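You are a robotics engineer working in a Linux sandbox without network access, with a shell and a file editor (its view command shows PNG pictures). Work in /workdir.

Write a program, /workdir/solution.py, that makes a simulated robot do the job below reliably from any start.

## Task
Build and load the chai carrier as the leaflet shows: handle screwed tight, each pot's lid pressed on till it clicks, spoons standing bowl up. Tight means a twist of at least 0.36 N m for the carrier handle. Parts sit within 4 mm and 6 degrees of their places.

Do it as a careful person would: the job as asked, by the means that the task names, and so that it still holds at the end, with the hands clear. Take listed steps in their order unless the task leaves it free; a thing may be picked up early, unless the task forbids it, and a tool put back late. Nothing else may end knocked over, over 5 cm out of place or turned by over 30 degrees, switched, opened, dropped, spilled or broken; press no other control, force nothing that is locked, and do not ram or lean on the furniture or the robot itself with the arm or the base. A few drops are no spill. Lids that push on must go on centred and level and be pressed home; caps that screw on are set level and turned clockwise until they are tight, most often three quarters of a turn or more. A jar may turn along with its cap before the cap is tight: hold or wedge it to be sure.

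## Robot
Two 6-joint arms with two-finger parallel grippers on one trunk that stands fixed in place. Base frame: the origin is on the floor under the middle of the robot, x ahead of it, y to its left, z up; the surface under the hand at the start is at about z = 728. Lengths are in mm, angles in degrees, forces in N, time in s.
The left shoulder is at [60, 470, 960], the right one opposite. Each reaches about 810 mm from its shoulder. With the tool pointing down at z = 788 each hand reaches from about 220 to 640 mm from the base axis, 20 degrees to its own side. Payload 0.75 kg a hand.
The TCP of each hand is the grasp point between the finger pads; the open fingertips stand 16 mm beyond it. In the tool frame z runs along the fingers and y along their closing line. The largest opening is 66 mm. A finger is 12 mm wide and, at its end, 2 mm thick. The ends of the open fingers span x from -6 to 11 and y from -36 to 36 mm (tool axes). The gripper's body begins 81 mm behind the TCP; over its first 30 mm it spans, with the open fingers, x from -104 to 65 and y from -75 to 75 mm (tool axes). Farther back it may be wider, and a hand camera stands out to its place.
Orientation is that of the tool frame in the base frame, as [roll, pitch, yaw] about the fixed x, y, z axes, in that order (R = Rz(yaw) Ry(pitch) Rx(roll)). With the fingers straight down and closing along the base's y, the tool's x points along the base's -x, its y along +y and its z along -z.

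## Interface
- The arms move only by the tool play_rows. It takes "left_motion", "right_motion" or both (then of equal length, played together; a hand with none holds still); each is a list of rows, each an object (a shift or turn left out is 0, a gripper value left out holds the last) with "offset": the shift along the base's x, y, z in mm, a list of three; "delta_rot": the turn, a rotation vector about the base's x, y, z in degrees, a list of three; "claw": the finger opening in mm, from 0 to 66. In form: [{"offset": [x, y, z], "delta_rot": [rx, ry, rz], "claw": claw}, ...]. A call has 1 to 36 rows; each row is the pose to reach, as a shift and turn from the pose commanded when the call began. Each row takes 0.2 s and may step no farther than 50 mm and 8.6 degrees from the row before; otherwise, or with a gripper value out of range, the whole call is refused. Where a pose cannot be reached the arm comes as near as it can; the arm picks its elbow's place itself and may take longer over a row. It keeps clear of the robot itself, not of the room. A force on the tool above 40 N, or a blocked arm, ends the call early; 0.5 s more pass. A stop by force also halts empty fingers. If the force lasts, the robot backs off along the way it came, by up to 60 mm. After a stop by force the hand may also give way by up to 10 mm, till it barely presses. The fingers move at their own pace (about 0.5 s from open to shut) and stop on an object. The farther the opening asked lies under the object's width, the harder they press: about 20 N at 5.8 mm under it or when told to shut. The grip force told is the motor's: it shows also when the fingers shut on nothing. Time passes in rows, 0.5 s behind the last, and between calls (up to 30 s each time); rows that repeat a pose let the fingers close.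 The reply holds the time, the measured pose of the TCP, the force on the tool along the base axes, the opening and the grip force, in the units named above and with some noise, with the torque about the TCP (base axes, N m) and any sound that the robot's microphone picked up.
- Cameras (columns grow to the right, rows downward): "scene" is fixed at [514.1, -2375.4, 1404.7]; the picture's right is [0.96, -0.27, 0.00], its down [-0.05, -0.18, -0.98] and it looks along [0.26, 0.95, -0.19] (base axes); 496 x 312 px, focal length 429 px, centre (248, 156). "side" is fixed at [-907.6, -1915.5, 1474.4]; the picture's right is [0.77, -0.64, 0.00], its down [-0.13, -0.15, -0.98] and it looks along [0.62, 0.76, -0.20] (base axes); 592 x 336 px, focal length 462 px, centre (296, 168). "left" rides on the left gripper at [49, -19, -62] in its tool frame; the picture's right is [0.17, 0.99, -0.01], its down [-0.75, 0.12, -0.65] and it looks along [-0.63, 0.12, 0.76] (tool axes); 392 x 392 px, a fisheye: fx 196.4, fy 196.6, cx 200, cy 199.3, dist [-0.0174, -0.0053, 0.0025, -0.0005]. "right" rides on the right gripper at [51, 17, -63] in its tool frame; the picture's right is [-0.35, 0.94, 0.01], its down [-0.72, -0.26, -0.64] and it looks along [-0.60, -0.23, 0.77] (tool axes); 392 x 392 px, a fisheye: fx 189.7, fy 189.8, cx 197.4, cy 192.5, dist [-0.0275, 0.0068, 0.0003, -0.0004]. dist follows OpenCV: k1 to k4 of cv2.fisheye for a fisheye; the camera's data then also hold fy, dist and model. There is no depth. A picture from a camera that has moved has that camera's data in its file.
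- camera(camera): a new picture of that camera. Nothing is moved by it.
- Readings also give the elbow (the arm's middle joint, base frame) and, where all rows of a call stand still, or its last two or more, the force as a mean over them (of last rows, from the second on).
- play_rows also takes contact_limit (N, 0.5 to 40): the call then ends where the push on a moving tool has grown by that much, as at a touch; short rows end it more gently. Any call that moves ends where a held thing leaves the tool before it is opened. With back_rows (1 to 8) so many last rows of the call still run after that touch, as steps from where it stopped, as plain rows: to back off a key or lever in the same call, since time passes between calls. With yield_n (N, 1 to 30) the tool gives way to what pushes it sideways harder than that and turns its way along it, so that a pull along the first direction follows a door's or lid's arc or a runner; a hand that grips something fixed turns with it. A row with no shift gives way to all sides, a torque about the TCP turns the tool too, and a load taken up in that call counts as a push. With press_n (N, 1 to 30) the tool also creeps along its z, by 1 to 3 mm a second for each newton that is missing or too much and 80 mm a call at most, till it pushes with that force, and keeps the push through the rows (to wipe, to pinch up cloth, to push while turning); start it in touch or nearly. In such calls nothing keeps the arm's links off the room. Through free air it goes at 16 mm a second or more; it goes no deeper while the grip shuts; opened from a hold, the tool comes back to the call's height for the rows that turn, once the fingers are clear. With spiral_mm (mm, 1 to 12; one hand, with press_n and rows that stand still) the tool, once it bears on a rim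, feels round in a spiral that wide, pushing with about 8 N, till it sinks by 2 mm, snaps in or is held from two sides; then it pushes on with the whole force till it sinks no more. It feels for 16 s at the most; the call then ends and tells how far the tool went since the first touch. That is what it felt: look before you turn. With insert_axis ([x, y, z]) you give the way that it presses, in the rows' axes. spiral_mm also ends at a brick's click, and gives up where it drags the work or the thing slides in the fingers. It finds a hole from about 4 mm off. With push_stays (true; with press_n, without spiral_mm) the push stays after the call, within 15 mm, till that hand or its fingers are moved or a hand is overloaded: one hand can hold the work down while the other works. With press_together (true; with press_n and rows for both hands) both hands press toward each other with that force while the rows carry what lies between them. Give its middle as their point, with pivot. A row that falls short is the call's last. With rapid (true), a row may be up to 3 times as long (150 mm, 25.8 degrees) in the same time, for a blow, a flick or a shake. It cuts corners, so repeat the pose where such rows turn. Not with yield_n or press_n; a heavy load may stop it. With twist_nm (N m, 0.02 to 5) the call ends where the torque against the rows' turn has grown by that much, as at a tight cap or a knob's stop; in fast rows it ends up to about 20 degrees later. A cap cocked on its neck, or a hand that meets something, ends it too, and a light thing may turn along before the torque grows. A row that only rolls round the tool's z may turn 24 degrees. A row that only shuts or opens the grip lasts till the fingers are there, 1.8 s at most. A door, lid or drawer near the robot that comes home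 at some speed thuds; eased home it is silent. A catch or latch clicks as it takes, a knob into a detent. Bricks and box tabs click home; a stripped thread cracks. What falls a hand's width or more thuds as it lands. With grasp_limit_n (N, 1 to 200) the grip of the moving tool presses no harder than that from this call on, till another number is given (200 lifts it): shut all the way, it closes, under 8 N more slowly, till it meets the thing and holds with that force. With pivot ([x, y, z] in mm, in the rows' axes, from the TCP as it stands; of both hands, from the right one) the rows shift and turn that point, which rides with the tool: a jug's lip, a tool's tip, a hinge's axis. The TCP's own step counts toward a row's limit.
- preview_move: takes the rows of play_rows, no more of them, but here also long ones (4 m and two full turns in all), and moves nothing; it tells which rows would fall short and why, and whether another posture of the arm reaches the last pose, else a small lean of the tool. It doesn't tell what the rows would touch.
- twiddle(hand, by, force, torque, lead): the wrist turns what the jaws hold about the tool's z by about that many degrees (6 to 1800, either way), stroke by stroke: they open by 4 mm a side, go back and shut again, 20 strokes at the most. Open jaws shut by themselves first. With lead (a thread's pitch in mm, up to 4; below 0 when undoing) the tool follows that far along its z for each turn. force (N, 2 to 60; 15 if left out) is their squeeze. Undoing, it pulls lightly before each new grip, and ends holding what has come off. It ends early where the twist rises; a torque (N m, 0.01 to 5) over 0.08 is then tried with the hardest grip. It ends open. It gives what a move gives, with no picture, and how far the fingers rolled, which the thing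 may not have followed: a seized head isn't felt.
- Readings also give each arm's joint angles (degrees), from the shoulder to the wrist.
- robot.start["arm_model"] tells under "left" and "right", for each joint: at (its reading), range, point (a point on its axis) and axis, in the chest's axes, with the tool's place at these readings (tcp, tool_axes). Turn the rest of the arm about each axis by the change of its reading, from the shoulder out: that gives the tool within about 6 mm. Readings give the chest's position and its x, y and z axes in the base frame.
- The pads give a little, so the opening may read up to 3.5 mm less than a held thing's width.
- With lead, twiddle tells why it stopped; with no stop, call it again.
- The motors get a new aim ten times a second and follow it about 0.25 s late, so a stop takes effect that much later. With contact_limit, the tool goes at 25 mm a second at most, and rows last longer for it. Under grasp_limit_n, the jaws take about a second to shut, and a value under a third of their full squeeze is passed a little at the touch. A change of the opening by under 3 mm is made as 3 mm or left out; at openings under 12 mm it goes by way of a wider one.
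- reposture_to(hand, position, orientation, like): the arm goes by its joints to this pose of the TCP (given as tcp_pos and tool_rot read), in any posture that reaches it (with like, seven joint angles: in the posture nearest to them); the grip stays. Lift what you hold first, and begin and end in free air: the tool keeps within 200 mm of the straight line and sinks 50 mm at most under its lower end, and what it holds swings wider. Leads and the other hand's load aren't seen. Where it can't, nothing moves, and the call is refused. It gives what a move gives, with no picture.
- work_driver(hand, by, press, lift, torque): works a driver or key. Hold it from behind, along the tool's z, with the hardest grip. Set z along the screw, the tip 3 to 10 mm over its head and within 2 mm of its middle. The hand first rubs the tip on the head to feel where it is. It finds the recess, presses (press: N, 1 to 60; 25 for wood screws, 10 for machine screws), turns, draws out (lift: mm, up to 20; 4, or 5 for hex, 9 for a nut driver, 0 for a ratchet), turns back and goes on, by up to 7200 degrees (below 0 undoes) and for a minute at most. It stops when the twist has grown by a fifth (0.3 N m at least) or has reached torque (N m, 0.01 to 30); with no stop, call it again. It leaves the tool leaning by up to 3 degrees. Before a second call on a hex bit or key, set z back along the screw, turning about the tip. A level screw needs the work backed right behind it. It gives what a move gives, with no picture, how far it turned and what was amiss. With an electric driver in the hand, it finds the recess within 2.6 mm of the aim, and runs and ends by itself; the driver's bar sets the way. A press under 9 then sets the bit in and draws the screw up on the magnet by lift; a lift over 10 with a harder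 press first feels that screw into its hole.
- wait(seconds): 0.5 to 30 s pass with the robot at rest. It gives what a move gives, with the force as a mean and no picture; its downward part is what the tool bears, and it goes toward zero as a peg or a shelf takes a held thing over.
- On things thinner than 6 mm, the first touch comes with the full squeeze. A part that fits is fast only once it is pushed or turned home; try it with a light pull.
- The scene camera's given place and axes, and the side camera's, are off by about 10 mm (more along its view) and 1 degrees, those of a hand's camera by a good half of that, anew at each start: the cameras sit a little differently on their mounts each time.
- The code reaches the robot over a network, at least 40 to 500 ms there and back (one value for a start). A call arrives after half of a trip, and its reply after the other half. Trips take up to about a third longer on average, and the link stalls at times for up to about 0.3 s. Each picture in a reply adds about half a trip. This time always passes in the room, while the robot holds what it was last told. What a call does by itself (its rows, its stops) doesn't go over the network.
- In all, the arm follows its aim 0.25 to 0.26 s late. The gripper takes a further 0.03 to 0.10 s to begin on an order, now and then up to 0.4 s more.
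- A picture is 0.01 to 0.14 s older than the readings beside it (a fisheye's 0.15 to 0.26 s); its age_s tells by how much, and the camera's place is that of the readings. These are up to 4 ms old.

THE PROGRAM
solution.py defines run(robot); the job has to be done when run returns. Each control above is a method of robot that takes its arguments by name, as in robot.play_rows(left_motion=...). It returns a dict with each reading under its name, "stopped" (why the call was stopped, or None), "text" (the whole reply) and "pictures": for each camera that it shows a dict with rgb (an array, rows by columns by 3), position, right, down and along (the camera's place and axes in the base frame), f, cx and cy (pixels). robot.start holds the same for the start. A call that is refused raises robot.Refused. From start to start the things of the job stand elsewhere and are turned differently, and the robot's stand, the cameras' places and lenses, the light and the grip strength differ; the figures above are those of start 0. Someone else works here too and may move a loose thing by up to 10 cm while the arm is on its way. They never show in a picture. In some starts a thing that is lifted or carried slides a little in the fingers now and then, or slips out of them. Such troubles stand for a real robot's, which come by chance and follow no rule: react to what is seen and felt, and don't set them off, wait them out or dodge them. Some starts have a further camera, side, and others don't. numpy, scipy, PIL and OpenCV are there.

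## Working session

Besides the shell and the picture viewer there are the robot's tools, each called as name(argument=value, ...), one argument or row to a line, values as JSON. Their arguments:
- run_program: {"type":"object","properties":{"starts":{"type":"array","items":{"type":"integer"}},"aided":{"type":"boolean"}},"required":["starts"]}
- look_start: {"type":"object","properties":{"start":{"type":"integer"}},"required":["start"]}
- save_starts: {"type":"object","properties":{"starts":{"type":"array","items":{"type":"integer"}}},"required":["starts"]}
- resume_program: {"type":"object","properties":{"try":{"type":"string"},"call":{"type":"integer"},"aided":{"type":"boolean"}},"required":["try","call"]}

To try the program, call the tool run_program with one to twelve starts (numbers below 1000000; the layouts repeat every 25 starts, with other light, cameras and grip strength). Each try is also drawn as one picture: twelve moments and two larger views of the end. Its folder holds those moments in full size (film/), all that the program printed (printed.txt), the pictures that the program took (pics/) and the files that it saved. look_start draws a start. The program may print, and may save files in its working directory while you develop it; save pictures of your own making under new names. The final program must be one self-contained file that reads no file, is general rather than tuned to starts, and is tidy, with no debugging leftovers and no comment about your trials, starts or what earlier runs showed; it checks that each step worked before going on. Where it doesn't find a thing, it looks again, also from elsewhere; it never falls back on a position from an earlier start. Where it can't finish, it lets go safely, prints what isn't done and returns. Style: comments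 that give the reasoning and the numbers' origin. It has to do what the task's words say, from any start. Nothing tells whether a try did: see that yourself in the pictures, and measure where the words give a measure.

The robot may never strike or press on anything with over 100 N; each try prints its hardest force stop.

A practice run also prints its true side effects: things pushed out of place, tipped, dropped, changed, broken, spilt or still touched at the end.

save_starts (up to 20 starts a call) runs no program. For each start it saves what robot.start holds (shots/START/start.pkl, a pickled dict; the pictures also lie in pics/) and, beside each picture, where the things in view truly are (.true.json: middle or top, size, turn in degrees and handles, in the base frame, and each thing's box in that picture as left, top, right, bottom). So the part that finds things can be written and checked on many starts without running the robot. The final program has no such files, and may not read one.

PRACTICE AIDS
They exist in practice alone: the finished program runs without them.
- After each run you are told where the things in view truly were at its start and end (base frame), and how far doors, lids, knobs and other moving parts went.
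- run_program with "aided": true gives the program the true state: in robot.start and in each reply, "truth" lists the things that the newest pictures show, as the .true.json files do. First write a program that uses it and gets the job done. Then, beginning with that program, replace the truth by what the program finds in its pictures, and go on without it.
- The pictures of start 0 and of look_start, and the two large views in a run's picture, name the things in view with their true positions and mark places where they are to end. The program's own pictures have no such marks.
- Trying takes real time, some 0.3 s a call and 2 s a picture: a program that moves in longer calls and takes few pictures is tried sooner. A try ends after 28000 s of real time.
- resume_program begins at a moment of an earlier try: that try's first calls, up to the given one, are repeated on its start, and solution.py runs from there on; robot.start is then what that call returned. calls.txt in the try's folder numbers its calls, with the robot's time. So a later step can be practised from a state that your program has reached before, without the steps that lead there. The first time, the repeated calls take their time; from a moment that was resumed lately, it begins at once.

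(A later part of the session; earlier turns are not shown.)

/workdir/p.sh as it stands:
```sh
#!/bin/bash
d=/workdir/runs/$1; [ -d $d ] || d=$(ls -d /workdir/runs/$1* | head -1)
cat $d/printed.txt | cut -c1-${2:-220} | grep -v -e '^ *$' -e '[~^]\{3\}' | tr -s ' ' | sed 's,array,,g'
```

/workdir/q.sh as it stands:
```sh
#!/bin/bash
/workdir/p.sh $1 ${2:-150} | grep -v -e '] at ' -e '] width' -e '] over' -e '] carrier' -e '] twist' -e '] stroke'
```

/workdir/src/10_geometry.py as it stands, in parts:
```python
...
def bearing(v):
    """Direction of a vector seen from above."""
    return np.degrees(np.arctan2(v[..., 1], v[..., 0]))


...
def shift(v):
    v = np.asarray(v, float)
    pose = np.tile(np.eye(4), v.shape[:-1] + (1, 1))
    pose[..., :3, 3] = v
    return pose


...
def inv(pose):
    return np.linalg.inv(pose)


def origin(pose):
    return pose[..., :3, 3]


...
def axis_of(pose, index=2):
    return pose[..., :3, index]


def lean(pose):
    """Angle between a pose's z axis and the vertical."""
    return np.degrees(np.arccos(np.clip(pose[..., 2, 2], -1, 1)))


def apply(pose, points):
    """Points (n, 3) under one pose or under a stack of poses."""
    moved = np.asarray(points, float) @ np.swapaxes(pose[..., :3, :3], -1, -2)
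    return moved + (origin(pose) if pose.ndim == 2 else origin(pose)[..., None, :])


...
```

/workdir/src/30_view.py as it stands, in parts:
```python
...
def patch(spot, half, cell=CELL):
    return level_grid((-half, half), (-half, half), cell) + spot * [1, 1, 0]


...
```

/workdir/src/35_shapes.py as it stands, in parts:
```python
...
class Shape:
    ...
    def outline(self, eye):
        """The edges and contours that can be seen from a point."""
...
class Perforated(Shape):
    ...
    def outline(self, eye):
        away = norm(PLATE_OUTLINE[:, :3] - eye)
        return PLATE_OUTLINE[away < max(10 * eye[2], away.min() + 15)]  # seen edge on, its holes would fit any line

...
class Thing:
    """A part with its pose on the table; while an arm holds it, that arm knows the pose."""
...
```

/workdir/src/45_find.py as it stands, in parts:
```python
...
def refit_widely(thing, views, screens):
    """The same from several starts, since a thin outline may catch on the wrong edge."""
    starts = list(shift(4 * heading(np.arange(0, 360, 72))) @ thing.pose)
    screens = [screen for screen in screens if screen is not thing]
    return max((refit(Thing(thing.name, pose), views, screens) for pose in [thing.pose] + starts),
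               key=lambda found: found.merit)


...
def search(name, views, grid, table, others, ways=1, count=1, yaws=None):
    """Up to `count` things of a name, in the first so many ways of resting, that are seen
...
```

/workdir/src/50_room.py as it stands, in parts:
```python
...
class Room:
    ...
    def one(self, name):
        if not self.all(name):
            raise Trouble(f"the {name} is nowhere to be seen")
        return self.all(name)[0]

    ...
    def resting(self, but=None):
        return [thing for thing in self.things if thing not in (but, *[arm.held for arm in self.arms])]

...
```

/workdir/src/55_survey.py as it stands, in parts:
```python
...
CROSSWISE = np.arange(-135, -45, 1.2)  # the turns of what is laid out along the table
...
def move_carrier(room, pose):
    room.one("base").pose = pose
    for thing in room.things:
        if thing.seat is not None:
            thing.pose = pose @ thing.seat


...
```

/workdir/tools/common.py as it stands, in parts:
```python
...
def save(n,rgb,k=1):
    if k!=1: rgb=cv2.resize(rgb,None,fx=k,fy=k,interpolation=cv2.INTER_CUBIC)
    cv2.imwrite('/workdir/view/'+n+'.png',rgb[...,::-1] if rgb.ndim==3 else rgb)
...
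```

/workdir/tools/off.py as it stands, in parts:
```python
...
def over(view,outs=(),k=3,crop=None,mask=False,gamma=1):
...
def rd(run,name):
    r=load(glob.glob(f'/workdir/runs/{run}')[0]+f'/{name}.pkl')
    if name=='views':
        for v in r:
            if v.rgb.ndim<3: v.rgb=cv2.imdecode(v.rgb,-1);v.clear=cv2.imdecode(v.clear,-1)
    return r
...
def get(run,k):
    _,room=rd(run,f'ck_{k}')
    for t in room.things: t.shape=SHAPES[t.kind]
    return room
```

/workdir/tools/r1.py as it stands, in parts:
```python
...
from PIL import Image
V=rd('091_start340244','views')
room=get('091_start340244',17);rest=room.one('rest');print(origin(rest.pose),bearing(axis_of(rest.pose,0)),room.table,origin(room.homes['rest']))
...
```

View /workdir/view/r340244.png

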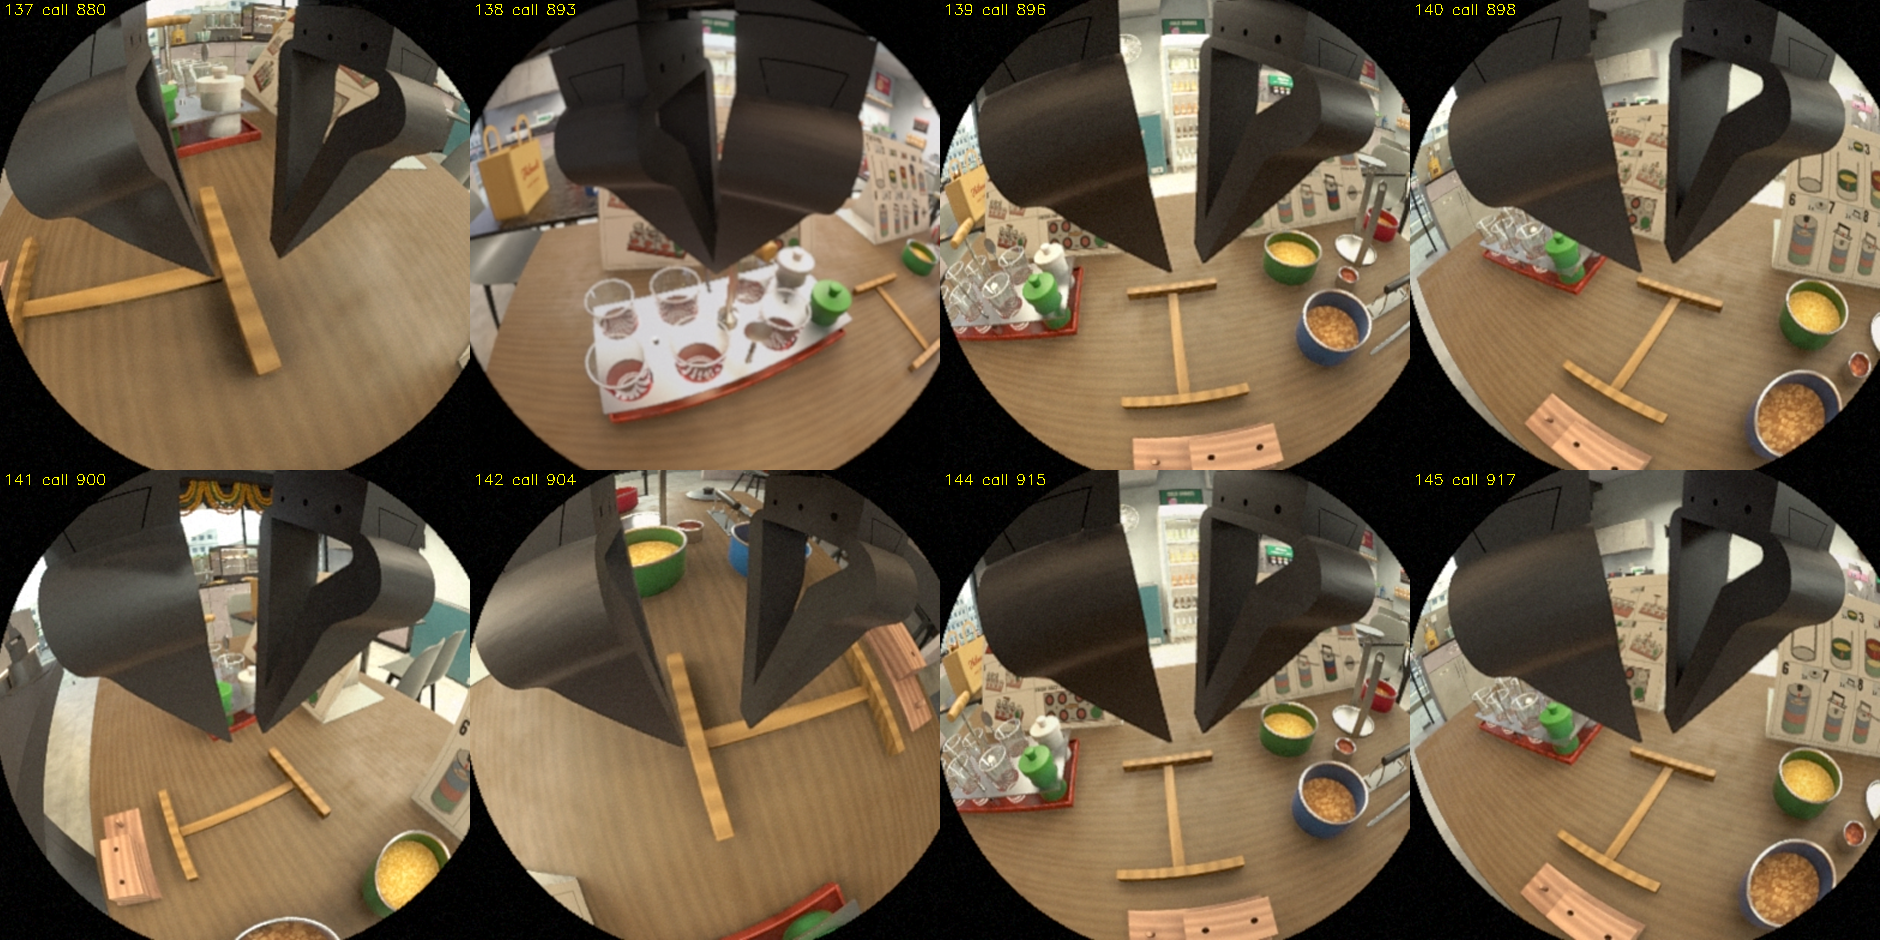

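```bash
cd /workdir && sed -n '1,30p;96,192p' src/45_find.py; sed -n '52,131p' src/70_skills.py; grep -n "CROSSWISE =" src/*.py; sed -n 138,141p src/35_shapes.py
```

```text
# --------------------------------------------------------------------------------------
# Finding things. Seen from anywhere, a level rim falls on the same spot of a plane at its
# own height; so the edges of all views are laid on that plane and searched for the rim.
# --------------------------------------------------------------------------------------
# The ways a thing can rest: its pose on the table, the height of the rim or contour that is
# searched for, and the turn after which it looks the same. The first is the usual way.
ON_SIDE = turn(0, 90)
RESTS = {
    "plate": [(shift(height * Z), height, 180) for height in (PLATE_REST, PIN_TOP)],
    "base": [(np.eye(4), 10, 180)],
    "sleeve": [(np.eye(4), 34, 0), (shift(11 * Z) @ ON_SIDE, 11, 180)],
    "handle": [(shift(13 * Z) @ turn(0, 91), 11, 360), (shift(3 * Z), BAR_HEIGHT + 3, 180)],
    "glass": [(np.eye(4), 85, 0), (shift(21 * Z) @ turn(0, 85), 25, 360)],
    "pot": [(np.eye(4), 70, 0), (shift(25 * Z) @ ON_SIDE, 25, 360)],
    "lid": [(np.eye(4), 11, 0)],
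    "spoon": [(shift(3 * Z) @ ON_SIDE, 3, 360)],
    "rest": [(np.eye(4), 16, 180)],
    "block": [(np.eye(4), 36, 360)],
    "bowl": [(np.eye(4), 51, 0)],
    "leaflet": [(LEANING, 2, 360)],
}
# How far a resting thing may be off: along x, y and z of the room, then about them.
STANDING, LYING = (8, 8, 0.7, 0.1, 0.1, 8), (8, 8, 3, 3, 3, 8)


def laid_flat(views, grid, height):
    """The views' edge field and their darkness against the surroundings, on a level plane.
    Near and steep views count most."""
    total, weights = 0.0, 0.03
    for view in views:
    return {"green": green, "white": not green and tone.mean() > -0.2}.get(thing.name.split()[0], True)


# The share of its outline that a thing shows at the least; wrong spots mostly show half that.
LEAST_SHARE = {"glass": 0.4, "pot": 0.36, "sleeve": 0.5, "handle": 0.45, "rest": 0.4}


def refit(thing, views, screens=(), slack=None, about=None, reaches=(6, 4, 3, 2)):
    """Move a copy of a thing onto the edges nearby. Its merit is over 1 if it is there."""
    found = copy.copy(thing)
    found.merit = found.in_view = 0
    views = best_views(thing, views)
    if views:
        flat = thing.toppled if thing.kind == "spoon" else lean(thing.pose) < 1 and thing.kind != "handle"
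        usual = STANDING if flat else LYING
        fit = Fit(thing.shape.outline, thing.pose, views, slack or usual, reaches,
                  [screen for screen in screens if screen is not thing],
                  shift(thing.middle if about is None else about))
        found.pose, found.in_view = fit.pose, fit.in_view
        if colour_fits(found, views):  # a glimpse of a small part proves little
            found.merit = fit.share * min(1, fit.in_view / 0.4) / LEAST_SHARE.get(thing.kind, 0.5)
    return found


def refit_widely(thing, views, screens):
    """The same from several starts, since a thin outline may catch on the wrong edge."""
    starts = list(shift(4 * heading(np.arange(0, 360, 72))) @ thing.pose)
    screens = [screen for screen in screens if screen is not thing]
    return max((refit(Thing(thing.name, pose), views, screens) for pose in [thing.pose] + starts),
               key=lambda found: found.merit)


def lying_spoon(spoon, views, screens):
    """A stem fits any thin line, and either way round; so the bowl has to fit by itself too."""
    def bowl(eye):
        outline = spoon.shape.outline(eye)
        return outline[outline[:, 2] > 87]

    tries = [refit(Thing("spoon", spoon.pose @ shift(along * Z) @ turn(1, angle) @ shift(-60 * Z)), views, screens)
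             for along in (50, 60, 70) for angle in (0, 180)]
    for found in [found for found in tries if found.merit]:
        fit = Fit(bowl, found.pose, best_views(found, views), np.ones(6), (2, 2), screens,
                  found.pose @ shift(BOWL_MIDDLE))
        found.merit = np.sqrt(found.merit * fit.share * min(1, fit.in_view / 0.6) / 0.55)
    return max(tries, key=lambda found: found.merit)


def search(name, views, grid, table, others, ways=1, count=1, yaws=None):
    """Up to `count` things of a name, in the first so many ways of resting, that are seen
    on the grid where none of the others stands."""
    def ranked(pairs):
        """What shows in one view only counts less: it may be anything along that line of sight."""
        return sorted(
            pairs, key=lambda pair: -(pair[0] + 0.5) * pair[1].merit * (3 + len(best_views(pair[1], views, 2))))

    kind, tried, found = name.split()[-1], [], []
    for rest in RESTS[kind][:ways]:
        for score, pose in guesses(kind, rest, views, grid, table, count + 6 + grid.size // 40000, yaws):
            thing = Thing(name, pose)
            if not any(other.takes_up(thing.middle, 4) for other in others):
                tried.append((score, refit(thing, views, others)))
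    closely = lying_spoon if kind == "spoon" else refit_widely
    tried = [(score, closely(thing, views, others)) for score, thing in ranked(tried)[:count + 4]]
    for _, thing in tried:
        if thing.toppled:  # a round thing then has two straight sides, as much else has
            thing.merit *= min(1, thing.in_view / 0.8) / (1.4 if kind in ROUND else 1)
    tried = ranked(tried)
    record('search', name, [((s + .5) * t.merit, t) for s, t in tried])  #DEV
    for _, thing in tried:
        if thing.merit > 1 and not any(other.takes_up(thing.middle, 15) for other in found):
            found.append(thing)
    return found[:count]


POT_ENDS = np.array([shift(69.3 * Z), shift(1 * Z) @ turn(0, 180)])


def hollow(end, views):
    """Over 0 if that end of a pot is its mouth. How much darker than its rim it is and how
    uneven add up to 0.1 to 0.35 for the bottom, and to 0.45 to 1 for the mouth."""
    votes = 0.0
    for view in views:
        facing = unit(apply(inv(end), view.eye))[2]
        tone, clear = view.tone_at(apply(end, np.vstack([ring(0, radius, 24)[:, :3] for radius in (23.3, 7, 12, 17)])))
        if facing > 0.15 and clear.all():
            dark, light = np.percentile(tone[24:].mean(1), (12, 90))
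            votes += facing * np.clip(np.median(tone[:24].mean(1)) + light - 2 * dark - 0.4, -0.25, 0.25)
            note('hollow', facing, np.median(tone[:24].mean(1)) + light - 2 * dark)  #DEV
    return votes


def stands_out(view, points):
    """How clearly a thin upright rod shows at each point, from 0 to 1, and if it is in view."""
    aside = 5 * unit(np.cross(view.eye - points, Z))
    (left, a), (middle, b), (right, c) = (view.tone_at(points + k * aside) for k in (-1, 0, 1))
    return np.tanh(np.minimum(norm(middle - left), norm(middle - right)) / 0.2), a * b * c

    return view


def look_closely(room, arm, thing):
    """Make sure that a thing is where it is thought to be, and measure it anew."""
    views, slack, about = [arm.look()], None, None
    if thing.stands_in_hole:  # the block shows its place better than the thin spoon does
        block = room.one("block")
        found = refit(block, views, room.resting())
        if found.merit > 1:
            for standing in [spoon for spoon in room.loose("spoon") if spoon.stands_in_hole] + [block]:
                standing.pose = found.pose @ inv(block.pose) @ standing.pose
        slack, about = (0.3, 0.3, 0.3, 1.2, 1.2, 8), apply(thing.pose, 20 * Z)
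    if thing.toppled and thing.kind in ROUND:  # seen end on, it hardly shows how it is turned
        slack = (8, 8, 1, 0.5, 0.5, 1.5)
    plain = Thing(thing.kind, thing.pose)  # of any colour, since it may be in the hand's shadow
    found = refit(plain, views, room.resting(thing), slack, about)
    if found.merit < 1.4 and not thing.stands_in_hole:
        found = refit_widely(plain, views, room.resting(thing))
    note('seen', thing.name, found.merit, untwist(shift(-thing.middle) @ found.pose @ inv(thing.pose) @ shift(thing.middle)))  #DEV
    record('seen', views[0].index, thing.name, found.pose)  #DEV
    if found.merit < 1:
        raise Trouble(f"the {thing.name} is not where it should be")
    thing.pose = found.pose


def get_ready(room, plan):
    room.in_work = plan.thing
    if plan.cost == np.inf:
        room.reserve = max(room.reserve - 1.75, -1)  # next time, less room will do
        raise Trouble(f"no hand can get at the {plan.thing.name}")
    if not plan.arm.partner.held:
        room.park(plan.arm.partner)
    plan.arm.grip(plan.opening)


def reach_for(arm, thing, goal):
    """The last stretch of the open fingers' way to a grip."""
    arm.settle(goal @ shift(-36 * Z), within=1.5)
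    arm.move(goal, step=8)
    arm.settle(goal, within=1.2, tries=2)
    note('at', untwist(inv(goal) @ arm.pose))  #DEV
    if norm(origin(arm.pose) - origin(goal)) > 7:
        raise Trouble(f"the fingers met something on their way to the {thing.name}")


def grasp(room, plan):
    """Go to a thing, look once more, and close the fingers on it."""
    get_ready(room, plan)
    thing, arm, grip = plan.thing, plan.arm, plan.grip
    note('PLAN', thing.name, arm.side, plan.final, plan.cost, 180 - lean(thing.pose @ grip), 180 - lean(plan.target @ grip), origin(grip), origin(plan.target))  #DEV
    room.travel(arm, arm.solve(thing.pose @ grip @ shift(-BACK * Z))[0])
    look_closely(room, arm, thing)
    if not arm.solve(thing.pose @ grip, WRIST_REACH + 4)[1]:
        room.failed.append(thing.pose @ grip)
        raise OutOfReach(f"the {thing.name} is just out of the {arm.side} arm's reach")
    reach_for(arm, thing, thing.pose @ grip)
    # Tips that snap shut just short of a glass's middle shoot it away; so they feel for its 56 mm first.
    if plan.by_tips and arm.grip(49, grasp_limit_n=6) < 52:
        raise Trouble("the fingers' tips slide off the glass")
    if plan.by_tips: note('gentle', *feel(arm))  #DEV
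    width = arm.grip(0, grasp_limit_n=12 if plan.by_tips else 200)
    note('width', width, untwist(inv(thing.pose @ grip) @ arm.pose))  #DEV
    if arm.reply["stopped"] or not max(plan.width - 5.5, 1.5) < width < plan.width + 5:  # a stop halts them anywhere
        raise Trouble(f"the fingers closed to {width} mm on the {thing.name}")
    arm.held, arm.held_width, arm.in_hand = thing, width, inv(arm.pose) @ thing.pose
    arm.taken_from, arm.taken_at = thing.pose, arm.pose
    arm.in_hand[1, 3] = inv(plan.grip)[1, 3]  # the fingers have centred it


def pushing(arm, force):
    """The change of the motors' aims that makes the hand push with a force."""
    slope = slopes_of(lambda q: origin(arm.true_pose(q)), arm.q)[1]
    return np.degrees(np.degrees(force @ slope) / 1000 / JOINT_STIFFNESS)


def hangs_lower(arm, by):
    arm.in_hand = inv(arm.pose) @ shift(-by * Z) @ arm.pose @ arm.in_hand


src/55_survey.py:7:CROSSWISE = np.arange(-135, -45, 1.2)  # the turns of what is laid out along the table
    "rest": Shape(boxes=[((-95, -83), (-69, 69), (0, 16)), ((83, 95), (-69, 69), (0, 16)),
                         ((-84, 84), (-6, 6), (0, 6))]),
    "block": Shape(boxes=[((-40, 40), (-22, 22), (6, 36)), ((-100, 40), (-30, 30), (0, 6))], spacing=3),
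    # Only in the way: the tiffin's bowls, and the leaflets, which lean back over their feet.
```

```bash
cd /workdir/tools && cat > r2.py <<'E'
from off import *
from PIL import Image
run='091_start340244'
V=rd(run,'views')
room=get(run,17);rest=room.one('rest')
seen=[r for r in rd(run,'rec') if r[0]=='seen' and r[3][1]=='rest']
for r in seen: print(r[1],r[3][0],origin(r[3][2]),bearing(axis_of(r[3][2],0)),lean(r[3][2]))
move_carrier(room,get(run,18).one('base').pose)
def out(t,v): return apply(t.pose,t.shape.outline(apply(inv(t.pose),v.eye))[:,:3])
ims=[]
for r in seen[-2:]:
    v=V[r[3][0]];ims.append(over(v,[out(Thing('rest',r[3][2]),v)],k=1.5))
for name,vs in (('after slip',V[139:142]),('second',V[144:147])):
    for z in (0,30):
        rest.pose=shift(z*Z)@seen[-2][3][2]
        f=refit_widely(rest,vs,room.resting());print(name,z,f.merit,origin(f.pose),bearing(axis_of(f.pose,0)),lean(f.pose))
        if name=='after slip' and z: ims.append(over(vs[0],[out(f,vs[0])],k=1.5))
    for yaws in (room.facing+CROSSWISE,None):
        t=time.time();F=search('rest',vs,patch(rest.middle,130+rest.shape.size),room.table,room.resting(rest),2,1,yaws)
        print(name,yaws is None,[(f.merit,origin(f.pose),bearing(axis_of(f.pose,0))) for f in F],time.time()-t)
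Image.fromarray(np.hstack(ims)).save('/workdir/view/r340244b.png')
E
python3 r2.py
```

```text
199 62 [362.37 122.77 717.14] -99.8005975837179 0.04923111973352525
228 67 [557.1    9.41 716.5 ] -84.5794942086482 0.014829527549275412
646 104 [557.24   9.84 716.25] -84.5861493834486 0.013937619516309497
661 107 [ 437.33 -202.56  717.31] -10.33760228934027 0.003538077341463588
880 137 [ 437.27 -201.36  716.67] -10.119255733091292 0.008137430662023229
904 142 [ 439.21 -208.95  747.3 ] -10.394032516175313 0.16762260227799036
after slip 0 2.2683243340042036 [ 439.38 -202.42  716.14] -10.48296012343048 0.045856008772689937
after slip 30 0.9429373392244664 [ 434.89 -203.31  746.78] -10.574535492144406 0.010392840339020258
after slip False [] 2.0867652893066406
after slip True [(2.2770920703455477, array([ 439.38, -202.39,  716.1 ]), np.float64(169.51337466893781))] 2.016763925552368
second 0 2.2234667761851163 [ 439.36 -202.7   716.15] -10.486417587336463 0.03443379642589503
second 30 0.9484338175812035 [ 435.   -204.22  746.64] -10.383888020246664 0.00888980428037925
second False [] 2.0403687953948975
second True [(2.227548631571107, array([ 439.37, -202.7 ,  716.11]), np.float64(169.51620518742214))] 1.9228425025939941
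```

View /workdir/view/r340244b.png

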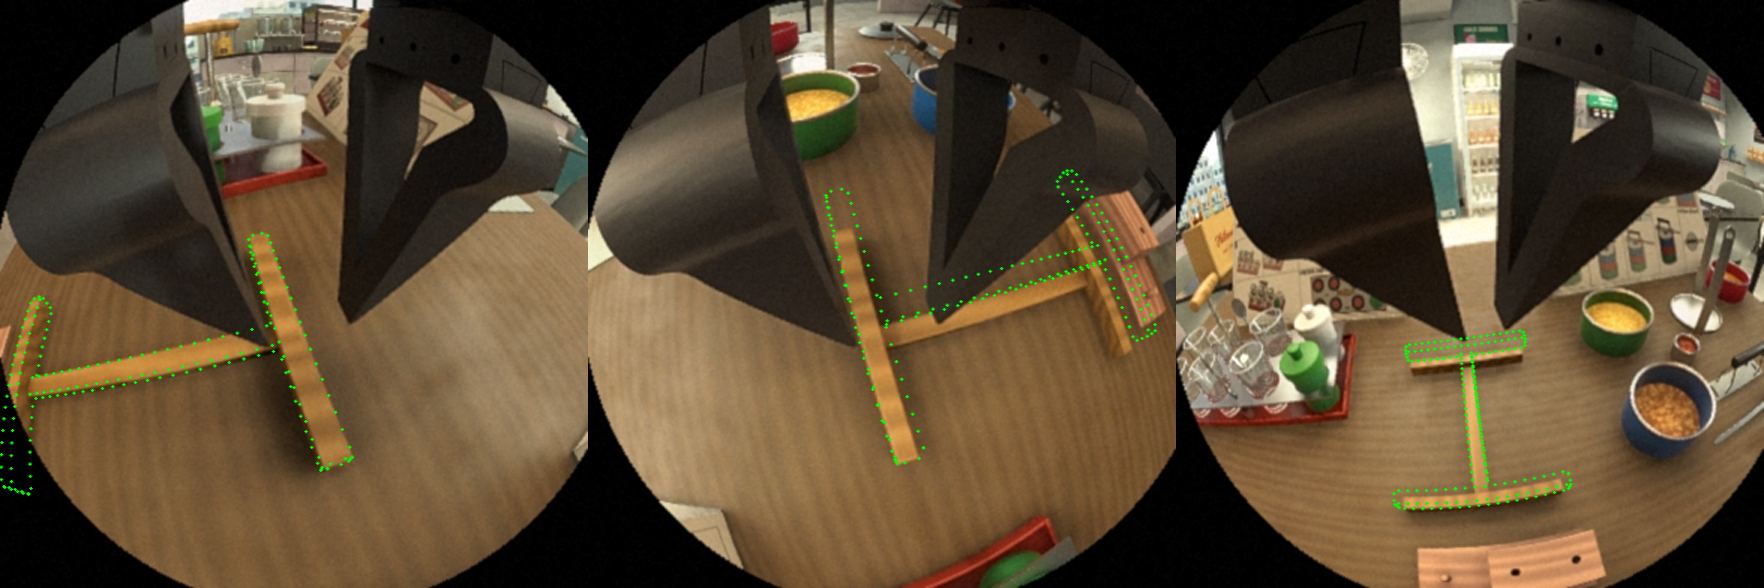

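```bash
cd /workdir && sed -n '/^def guesses/,/^def best_views/p' src/45_find.py; sed -n '/^def apart/,/^def /p' src/*.py | head; grep -n "THREAD_START =" src/*.py; sed -n '56,97p;282,324p' src/80_job.py; ./p.sh 091_start250009 200 | grep -E '^\[(19[0-9]|20[0-9]|21[0-6])/'
```

```text
def guesses(kind, rest, views, grid, table, count, yaws=None):
    """The likeliest poses of a thing that rests in a given way, each with its score."""
    pose, height, period = rest
    shape, field = SHAPES[kind], laid_flat(views, grid, table + height)
    pose = shift(-apply(pose, shape.middle) * [1, 1, 0]) @ pose
    outline = placed(pose, shape.outline(apply(inv(pose), [1, 1, 1e4])))
    outline = outline[np.abs(outline[:, 2] - height) < 8]
    if yaws is None:
        yaws = np.arange(0, period + 0.1, 220 / norm(outline[:, :2]).max())  # steps of 4 mm
    best, turned = np.full(grid.shape[:2], -1.0), np.zeros(grid.shape[:2])
    for yaw in yaws:
        score = match(field, placed(turn(2, yaw), outline))
        turned, best = np.where(score > best, yaw, turned), np.maximum(score, best)
    if kind == "sleeve":  # small and black: its darkness tells more than its rim
        best = best / 2 + ndimage.maximum_filter(laid_flat(views, grid, table + height / 2)[..., 2], 3)
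    return [(best[at], shift(grid[at] + table * Z) @ turn(2, turned[at]) @ pose) for at in peaks(best, count)]


def best_views(thing, views, count=4):
def apart(a, b):
    """The level distance between two poses."""
    return norm((origin(a) - origin(b))[:2])


def axis_of(pose, index=2):
src/70_skills.py:211:THREAD_START = PLATE_SEAT + 5  # the handle drops this far onto the stud before it has to be turned
def fit_plate(room):
    """The held plate hides the base, so the empty hand goes there first to measure it. From
    then on the other hand's camera tells by how much the base has moved."""
    base, plate = room.one("base"), room.one("plate")
    seats = shift(PLATE_SEAT * Z) @ HALF_TURN
    sagging = min(arm.strength() for arm in room.arms) < FIRM_GRIP
    plan = Plan(room, plate, base.pose @ seats, grips=SAGGING_GRIPS if sagging else None)
    arm, views = plan.arm, []
    find_carrier(room, arm.partner)
    watched = base.pose
    get_ready(room, plan)
    for rise in (85, 35):
        room.travel(arm, room.raised(arm, arm.solve(plan.target @ plan.end_grip)[0], rise)[-1])
        views.append(arm.look())
    if not locate_carrier(room, views, STUD_TOP * Z):
        raise Trouble("the base is not where it was")
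    correction = base.pose @ inv(watched)
    note('correction', sagging, untwist(inv(watched) @ base.pose))  #DEV
    lift_plate(room, plan, sagging)
    aside = arm.q
    for aim in AIMS:
        room.travel(arm, aside)
        move_carrier(room, inv(correction) @ base.pose)
        find_carrier(room, arm.partner)
        room.park(arm.partner)
        note('watched', untwist(inv(watched) @ base.pose), tsay('base'))  #DEV
        move_carrier(room, correction @ (base.pose if apart(base.pose, watched) > 1.5 else watched))
        target = best_place(room, arm, base.pose @ seats)
        if sink_plate(room, arm, shift(aim) @ target):
            break
    else:
        raise Trouble("the plate does not go over the stud and the pins")
    release(arm)
    found = refit(Thing("plate", target), [arm.look()], slack=(6, 6, 6, 4, 4, 4), reaches=(10, 8, 6, 4, 3, 2))
    plate.pose, off = found.pose, untwist(inv(target) @ found.pose)
    note('INSPECT plate', found.merit, off, rel('ring plate'))  #DEV
    if found.merit < 1 or abs(off[2]) > 4.5 or norm(off[3:5]) > 2.5:  # on one pin it would lean by 3 degrees
        raise Trouble("the plate does not lie flat on the sleeve")
    plate.seat = inv(base.pose) @ target
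    move_carrier(room, level(plate.pose @ inv(plate.seat), origin(base.pose)[2]))


def pushing_hands(plate, best):
    """Poses of the shut fingers in touch with the plate's near edge: at the best spot along
    it, or else at those where the load leaves most room."""
    hands = Grips(*[([x, -84, -11], np.arange(20, 161, 10), TILTS[1:9], 16, 0, 0, abs(x - best) / 15)
                    for x in (best, 0, -85, 85)])
    for _ in range(4):
        gaps = clearance(hands.poses, finger_pieces(0), rod([-120, -74, -2], [120, -74, -2], 0, 2))
        hands.poses = shift(np.outer(gaps, Y)) @ hands.poses
    hands.poses = inv(plate.seat) @ shift(PLATE_SEAT * Z) @ hands.poses  # the plate may lie either way round
    return hands


def push_toward(room, home):
    """Push the carrier on by 50 mm at most, along a line through its middle. A line that passes
    beside the middle steers it, as if its friction acted 130 mm out."""
    base, plate = room.one("base"), room.one("plate")
    x, y, _, _, _, yaw = untwist(inv(base.pose) @ home)
    slant = np.clip(x / max(y, 25), -0.35, 0.35)  # more, and the fingers would slide along the edge
    way = base.pose @ shift(np.outer(np.linspace(-12, np.clip(y - 12, 25, 50), 9), [slant, 1, 0]))
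    hands = pushing_hands(plate, -74 * slant + np.clip(130**2 * np.radians(yaw) / max(y, 80), -70, 70))
    plan = Plan(room, plate, way[-1:] @ plate.seat, later=room.obstacles(room.carrier()), grips=hands)
    if plan.cost == np.inf:
        raise Trouble("no hand can get at the carrier's edge")
    note('PUSH', plan.arm.side, plan.cost, x, y, yaw, 180 - lean(plan.grip), bearing(axis_of(plan.grip)), origin(plan.grip))  #DEV
    arm, hand = plan.arm, plate.seat @ plan.grip
    room.park(arm.partner)
    arm.grip(0)
    room.travel(arm, arm.solve(shift(30 * Z) @ way[0] @ hand)[0])
    arm.settle(way[0] @ hand, within=2.5, tries=2)
    slide_carrier(room, arm, way, hand)
    arm.move(base.pose @ shift([0, -25, 25]) @ hand, step=10)
    find_carrier(room)


def clear_way(room, limit=None):
    """Take the rest out of the carrier's way home. This is tried as soon as the glasses have
    left room for it, since pots are handed from arm to arm on that ground."""
    base = room.one("base")
    way = straight_way(base.pose, room.homes["base"], 40)
    if rests_in_way(room, way):
        move_rest(room, [*(way @ shift(12 * X)), *(way @ shift(-12 * X)), base.pose @ shift(-50 * Y)], limit=limit)


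[190/60] PLAN plate left True 3.88 28.0 28.0 [-128.6 -70. 5. ] [405.3 -38.2 773.6]
[193/61] seen plate 1.68 [ 1.2 -1.3 2.5 -0. 0. 0.2]
[199/61] at [ 1. -0.6 1. 0.2 0.2 0.1]
[200/61] width 7.3 [ 1.1 -1.5 1.7 0.3 0.1 0.1]
[203/61] towed [ 0.6 3.2 -1.2 -0.3 0.1 -0.4] [([427.0, -30.0, 763.0], -85.0, 0)] [([366.0, -489.0, 747.0], -116.0, 91)]
[207/62] carrier 0.87 261 [-8.2 13. 1.2 -0.1 0.1 6.6]
[211/63] hold rest 0.91 61 [ 1. -0.1 -0.1 -0.7 -2.4 -1. ] 10.9
[213/63] put [-0.2 0.6 -2.1]
[216/64] seen rest 1.69 [-2.3 0.4 -0.5 0. 0. 0.3]
[216/64] CHECKPOINT 3 clock 439.4 MB 395
```

```bash
cd /workdir && ./q.sh 091_start310166 170 | sed -n '/CHECKPOINT 3/,/CHECKPOINT 4/p' | grep -v -e '] hold' | head -60; ./q.sh 091_start290113 170 | sed -n '/CHECKPOINT 17/,/CHECKPOINT 18/p' | grep -v -e PUSH -e towed
```

```text
[224/68] CHECKPOINT 3 clock 445.8 MB 395
[225/68] PLAN glass right False 0.22 7.02 7.0 [ 2.1 1.2 72.3] [ 588.7 -229.3 718.5]
[227/69] seen glass 2.18 [-1.2 -0.1 0.2 -0. 0. -0.1]
[236/71] put [ 1.2 -0.5 -0.2]
[239/72] seen glass 2.13 [ 0.7 -0.4 0.1 -0. 0. -0. ]
[240/72] PLAN glass right False 0.23 13.98 14.0 [ 2.3 0.8 72.6] [ 588.7 -229.3 718.5]
[242/73] seen glass 1.93 [-0.4 0.3 -0.1 -0. -0. 0. ]
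[253/75] put [ 0.8 -0.9 0.1]
[256/76] seen glass 1.9 [-0. -1. 0.1 -0. -0. 0. ]
[257/76] PLAN glass right False 0.23 14.0 14.0 [ 2.4 0.4 72.6] [ 588.7 -229.3 718.5]
[259/77] seen glass 1.9 [ 0.6 0.2 0.4 -0. -0. 0. ]
[270/79] put [ 0.9 0.6 -0.1]
[273/80] seen glass 1.92 [ 0. 0.2 0.1 -0. -0. 0. ]
[274/80] PLAN glass right False 0.23 14.0 14.0 [ 2.4 0. 72.6] [ 588.7 -229.3 718.5]
[276/81] seen glass 2.01 [-0.2 -0.1 -0.2 -0. 0. 0. ]
[285/83] put [ 1.1 -0.3 -0. ]
[288/84] seen glass 2.02 [ 0.6 -0.2 0.1 -0. -0. 0. ]
[289/84] PLAN glass right False 0.23 14.0 14.0 [ 2.4 -0.4 72.6] [ 588.7 -229.3 718.5]
[291/85] seen glass 1.98 [ 0.1 0. -0. -0. 0. 0. ]
[300/87] put [ 0.4 -1.4 -0.1]
[303/88] seen glass 1.98 [-0.3 -1.7 0.1 -0. -0. 0. ]
[304/88] PLAN glass right False 0.23 14.0 14.0 [ 2.3 -0.8 72.6] [ 588.7 -229.3 718.5]
[306/89] seen glass 2.02 [ 0.1 -0.3 0. -0. -0. 0. ]
[315/91] put [ 0.7 0.8 -0. ]
[318/92] seen glass 2.01 [-0.1 0.7 0. -0. -0. 0. ]
Trouble with the handle screwed on tight: no grip on the handle leads to its place.
[318/92] TROUBLE Trouble at screw_on_handle>insert>fetch
[330/96] looked again [('green lid', ([ 682.9, -213.1, 732. ]), 10), ('handle', ([ 396.4, -281. , 727.5]), 11), ('glass', ([ 589.1, -228.6, 761.1]), 11)
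[331/96] PLAN glass right False 0.46 14.0 14.0 [ 0.8 -2.3 72.6] [ 589.9 -244.9 718.5]
[333/97] seen glass 1.91 [-0.1 0.1 0.1 -0. -0. 0. ]
[343/99] put [0.7 0. 0.4]
[346/100] seen glass 1.98 [-0.2 0.5 0.4 -0. 0. -0. ]
[347/100] PLAN glass right False 0.44 14.0 14.0 [ 0.4 -2.4 72.6] [ 589.9 -244.9 718.5]
[349/101] seen glass 1.92 [ 0.5 0. 0.2 -0. 0. 0. ]
[359/103] put [ 1.8 0.7 -0.1]
[362/104] seen glass 1.95 [ 1.2 1.4 0.2 -0. 0. 0. ]
[363/104] PLAN glass right False 0.45 14.0 14.0 [-0. -2.4 72.6] [ 589.9 -244.9 718.5]
[365/105] seen glass 2.0 [ 0.5 0.1 0.2 -0. 0. 0. ]
[374/107] put [ 0.3 -1.4 0.4]
[377/108] seen glass 1.97 [-0.6 -1.2 0.1 -0. 0. 0. ]
[378/108] PLAN glass right False 0.44 14.0 14.0 [-0.4 -2.4 72.6] [ 589.9 -244.9 718.5]
[380/109] seen glass 2.0 [ 0.4 0.4 0.3 -0. -0. 0. ]
[389/111] put [-0.5 0.4 0. ]
[392/112] seen glass 2.05 [-2.3 -0.4 -0.2 -0. 0. 0. ]
[393/112] PLAN glass right False 0.44 13.99 14.0 [-0.8 -2.3 72.6] [ 589.9 -244.9 718.5]
[395/113] seen glass 1.96 [ 1.4 0.8 0.6 -0. -0. 0. ]
[407/115] put [-0.4 -0.7 0.1]
[410/116] seen glass 1.89 [-0.9 -0.5 -0.1 -0. 0. 0. ]
[411/116] PLAN glass right False 0.44 14.0 14.0 [-1.2 -2.1 72.6] [ 589.9 -244.9 718.5]
[413/117] seen glass 1.97 [ 0.3 0.1 0.4 -0. -0. 0. ]
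[425/119] put [ 1.6 0.5 -0. ]
[428/120] seen glass 1.92 [ 0.8 0.8 0.2 -0. 0. 0. ]
Trouble with the handle screwed on tight: no grip on the handle leads to its place.
[428/120] TROUBLE Trouble at screw_on_handle>insert>fetch
[475/141] looked again [('green lid', ([ 683.1, -213.3, 731.9]), 10), ('glass', ([ 591.1, -243.8, 761. ]), 11)]
[477/141] PLAN handle right True 6.81 2.43 90.0 [ 21.5 9. 131.2] [358.7 101.3 766.1]
[479/142] seen handle 1.59 [ 0.1 -0. 0.4 -1.9 -0.5 0.1]
[493/144] enter 1.0 [ 0.6 -0.9 -5.4] [-3.6 -3.5 2. ]
[495/145] ON STUD True [0. 0.4 0.1]
[495/145] down True [ 1. -1.3 0.6] [(([0., 0.]), 47.0, 0)]
[756/127] CHECKPOINT 17 clock 1251.3 MB 709
Trouble with the carrier and the plate's rest back in their places: no hand can get at the rest.
[800/131] TROUBLE Trouble at put_back>move_rest>pick>grasp>get_ready
[812/135] looked again []
Trouble with the carrier and the plate's rest back in their places: no hand can get at the rest.
[812/135] TROUBLE Trouble at put_back>move_rest>pick>grasp>get_ready
[859/156] looked again []
[861/156] PLAN rest right True 0.92 0.06 0.0 [-89. 21.5 19. ] [399.5 26. 731.1]
[863/157] seen rest 1.92 [-0.2 -0.3 0.2 0. -0. 0.1]
[871/158] hold rest 0.88 69 [ 0.3 -0.1 -0.6 0.1 -0.5 0.1] 10.9
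[875/159] hold rest 0.89 71 [ 0.6 -0.2 -0.2 0.5 -1.6 0.3] 10.9
[877/159] put [ 0.3 -0. -0.7]
[880/160] seen rest 1.88 [-0.4 0.3 -0.5 0. 0. 0.4]
[880/160] CHECKPOINT 18 clock 1482.1 MB 709
```

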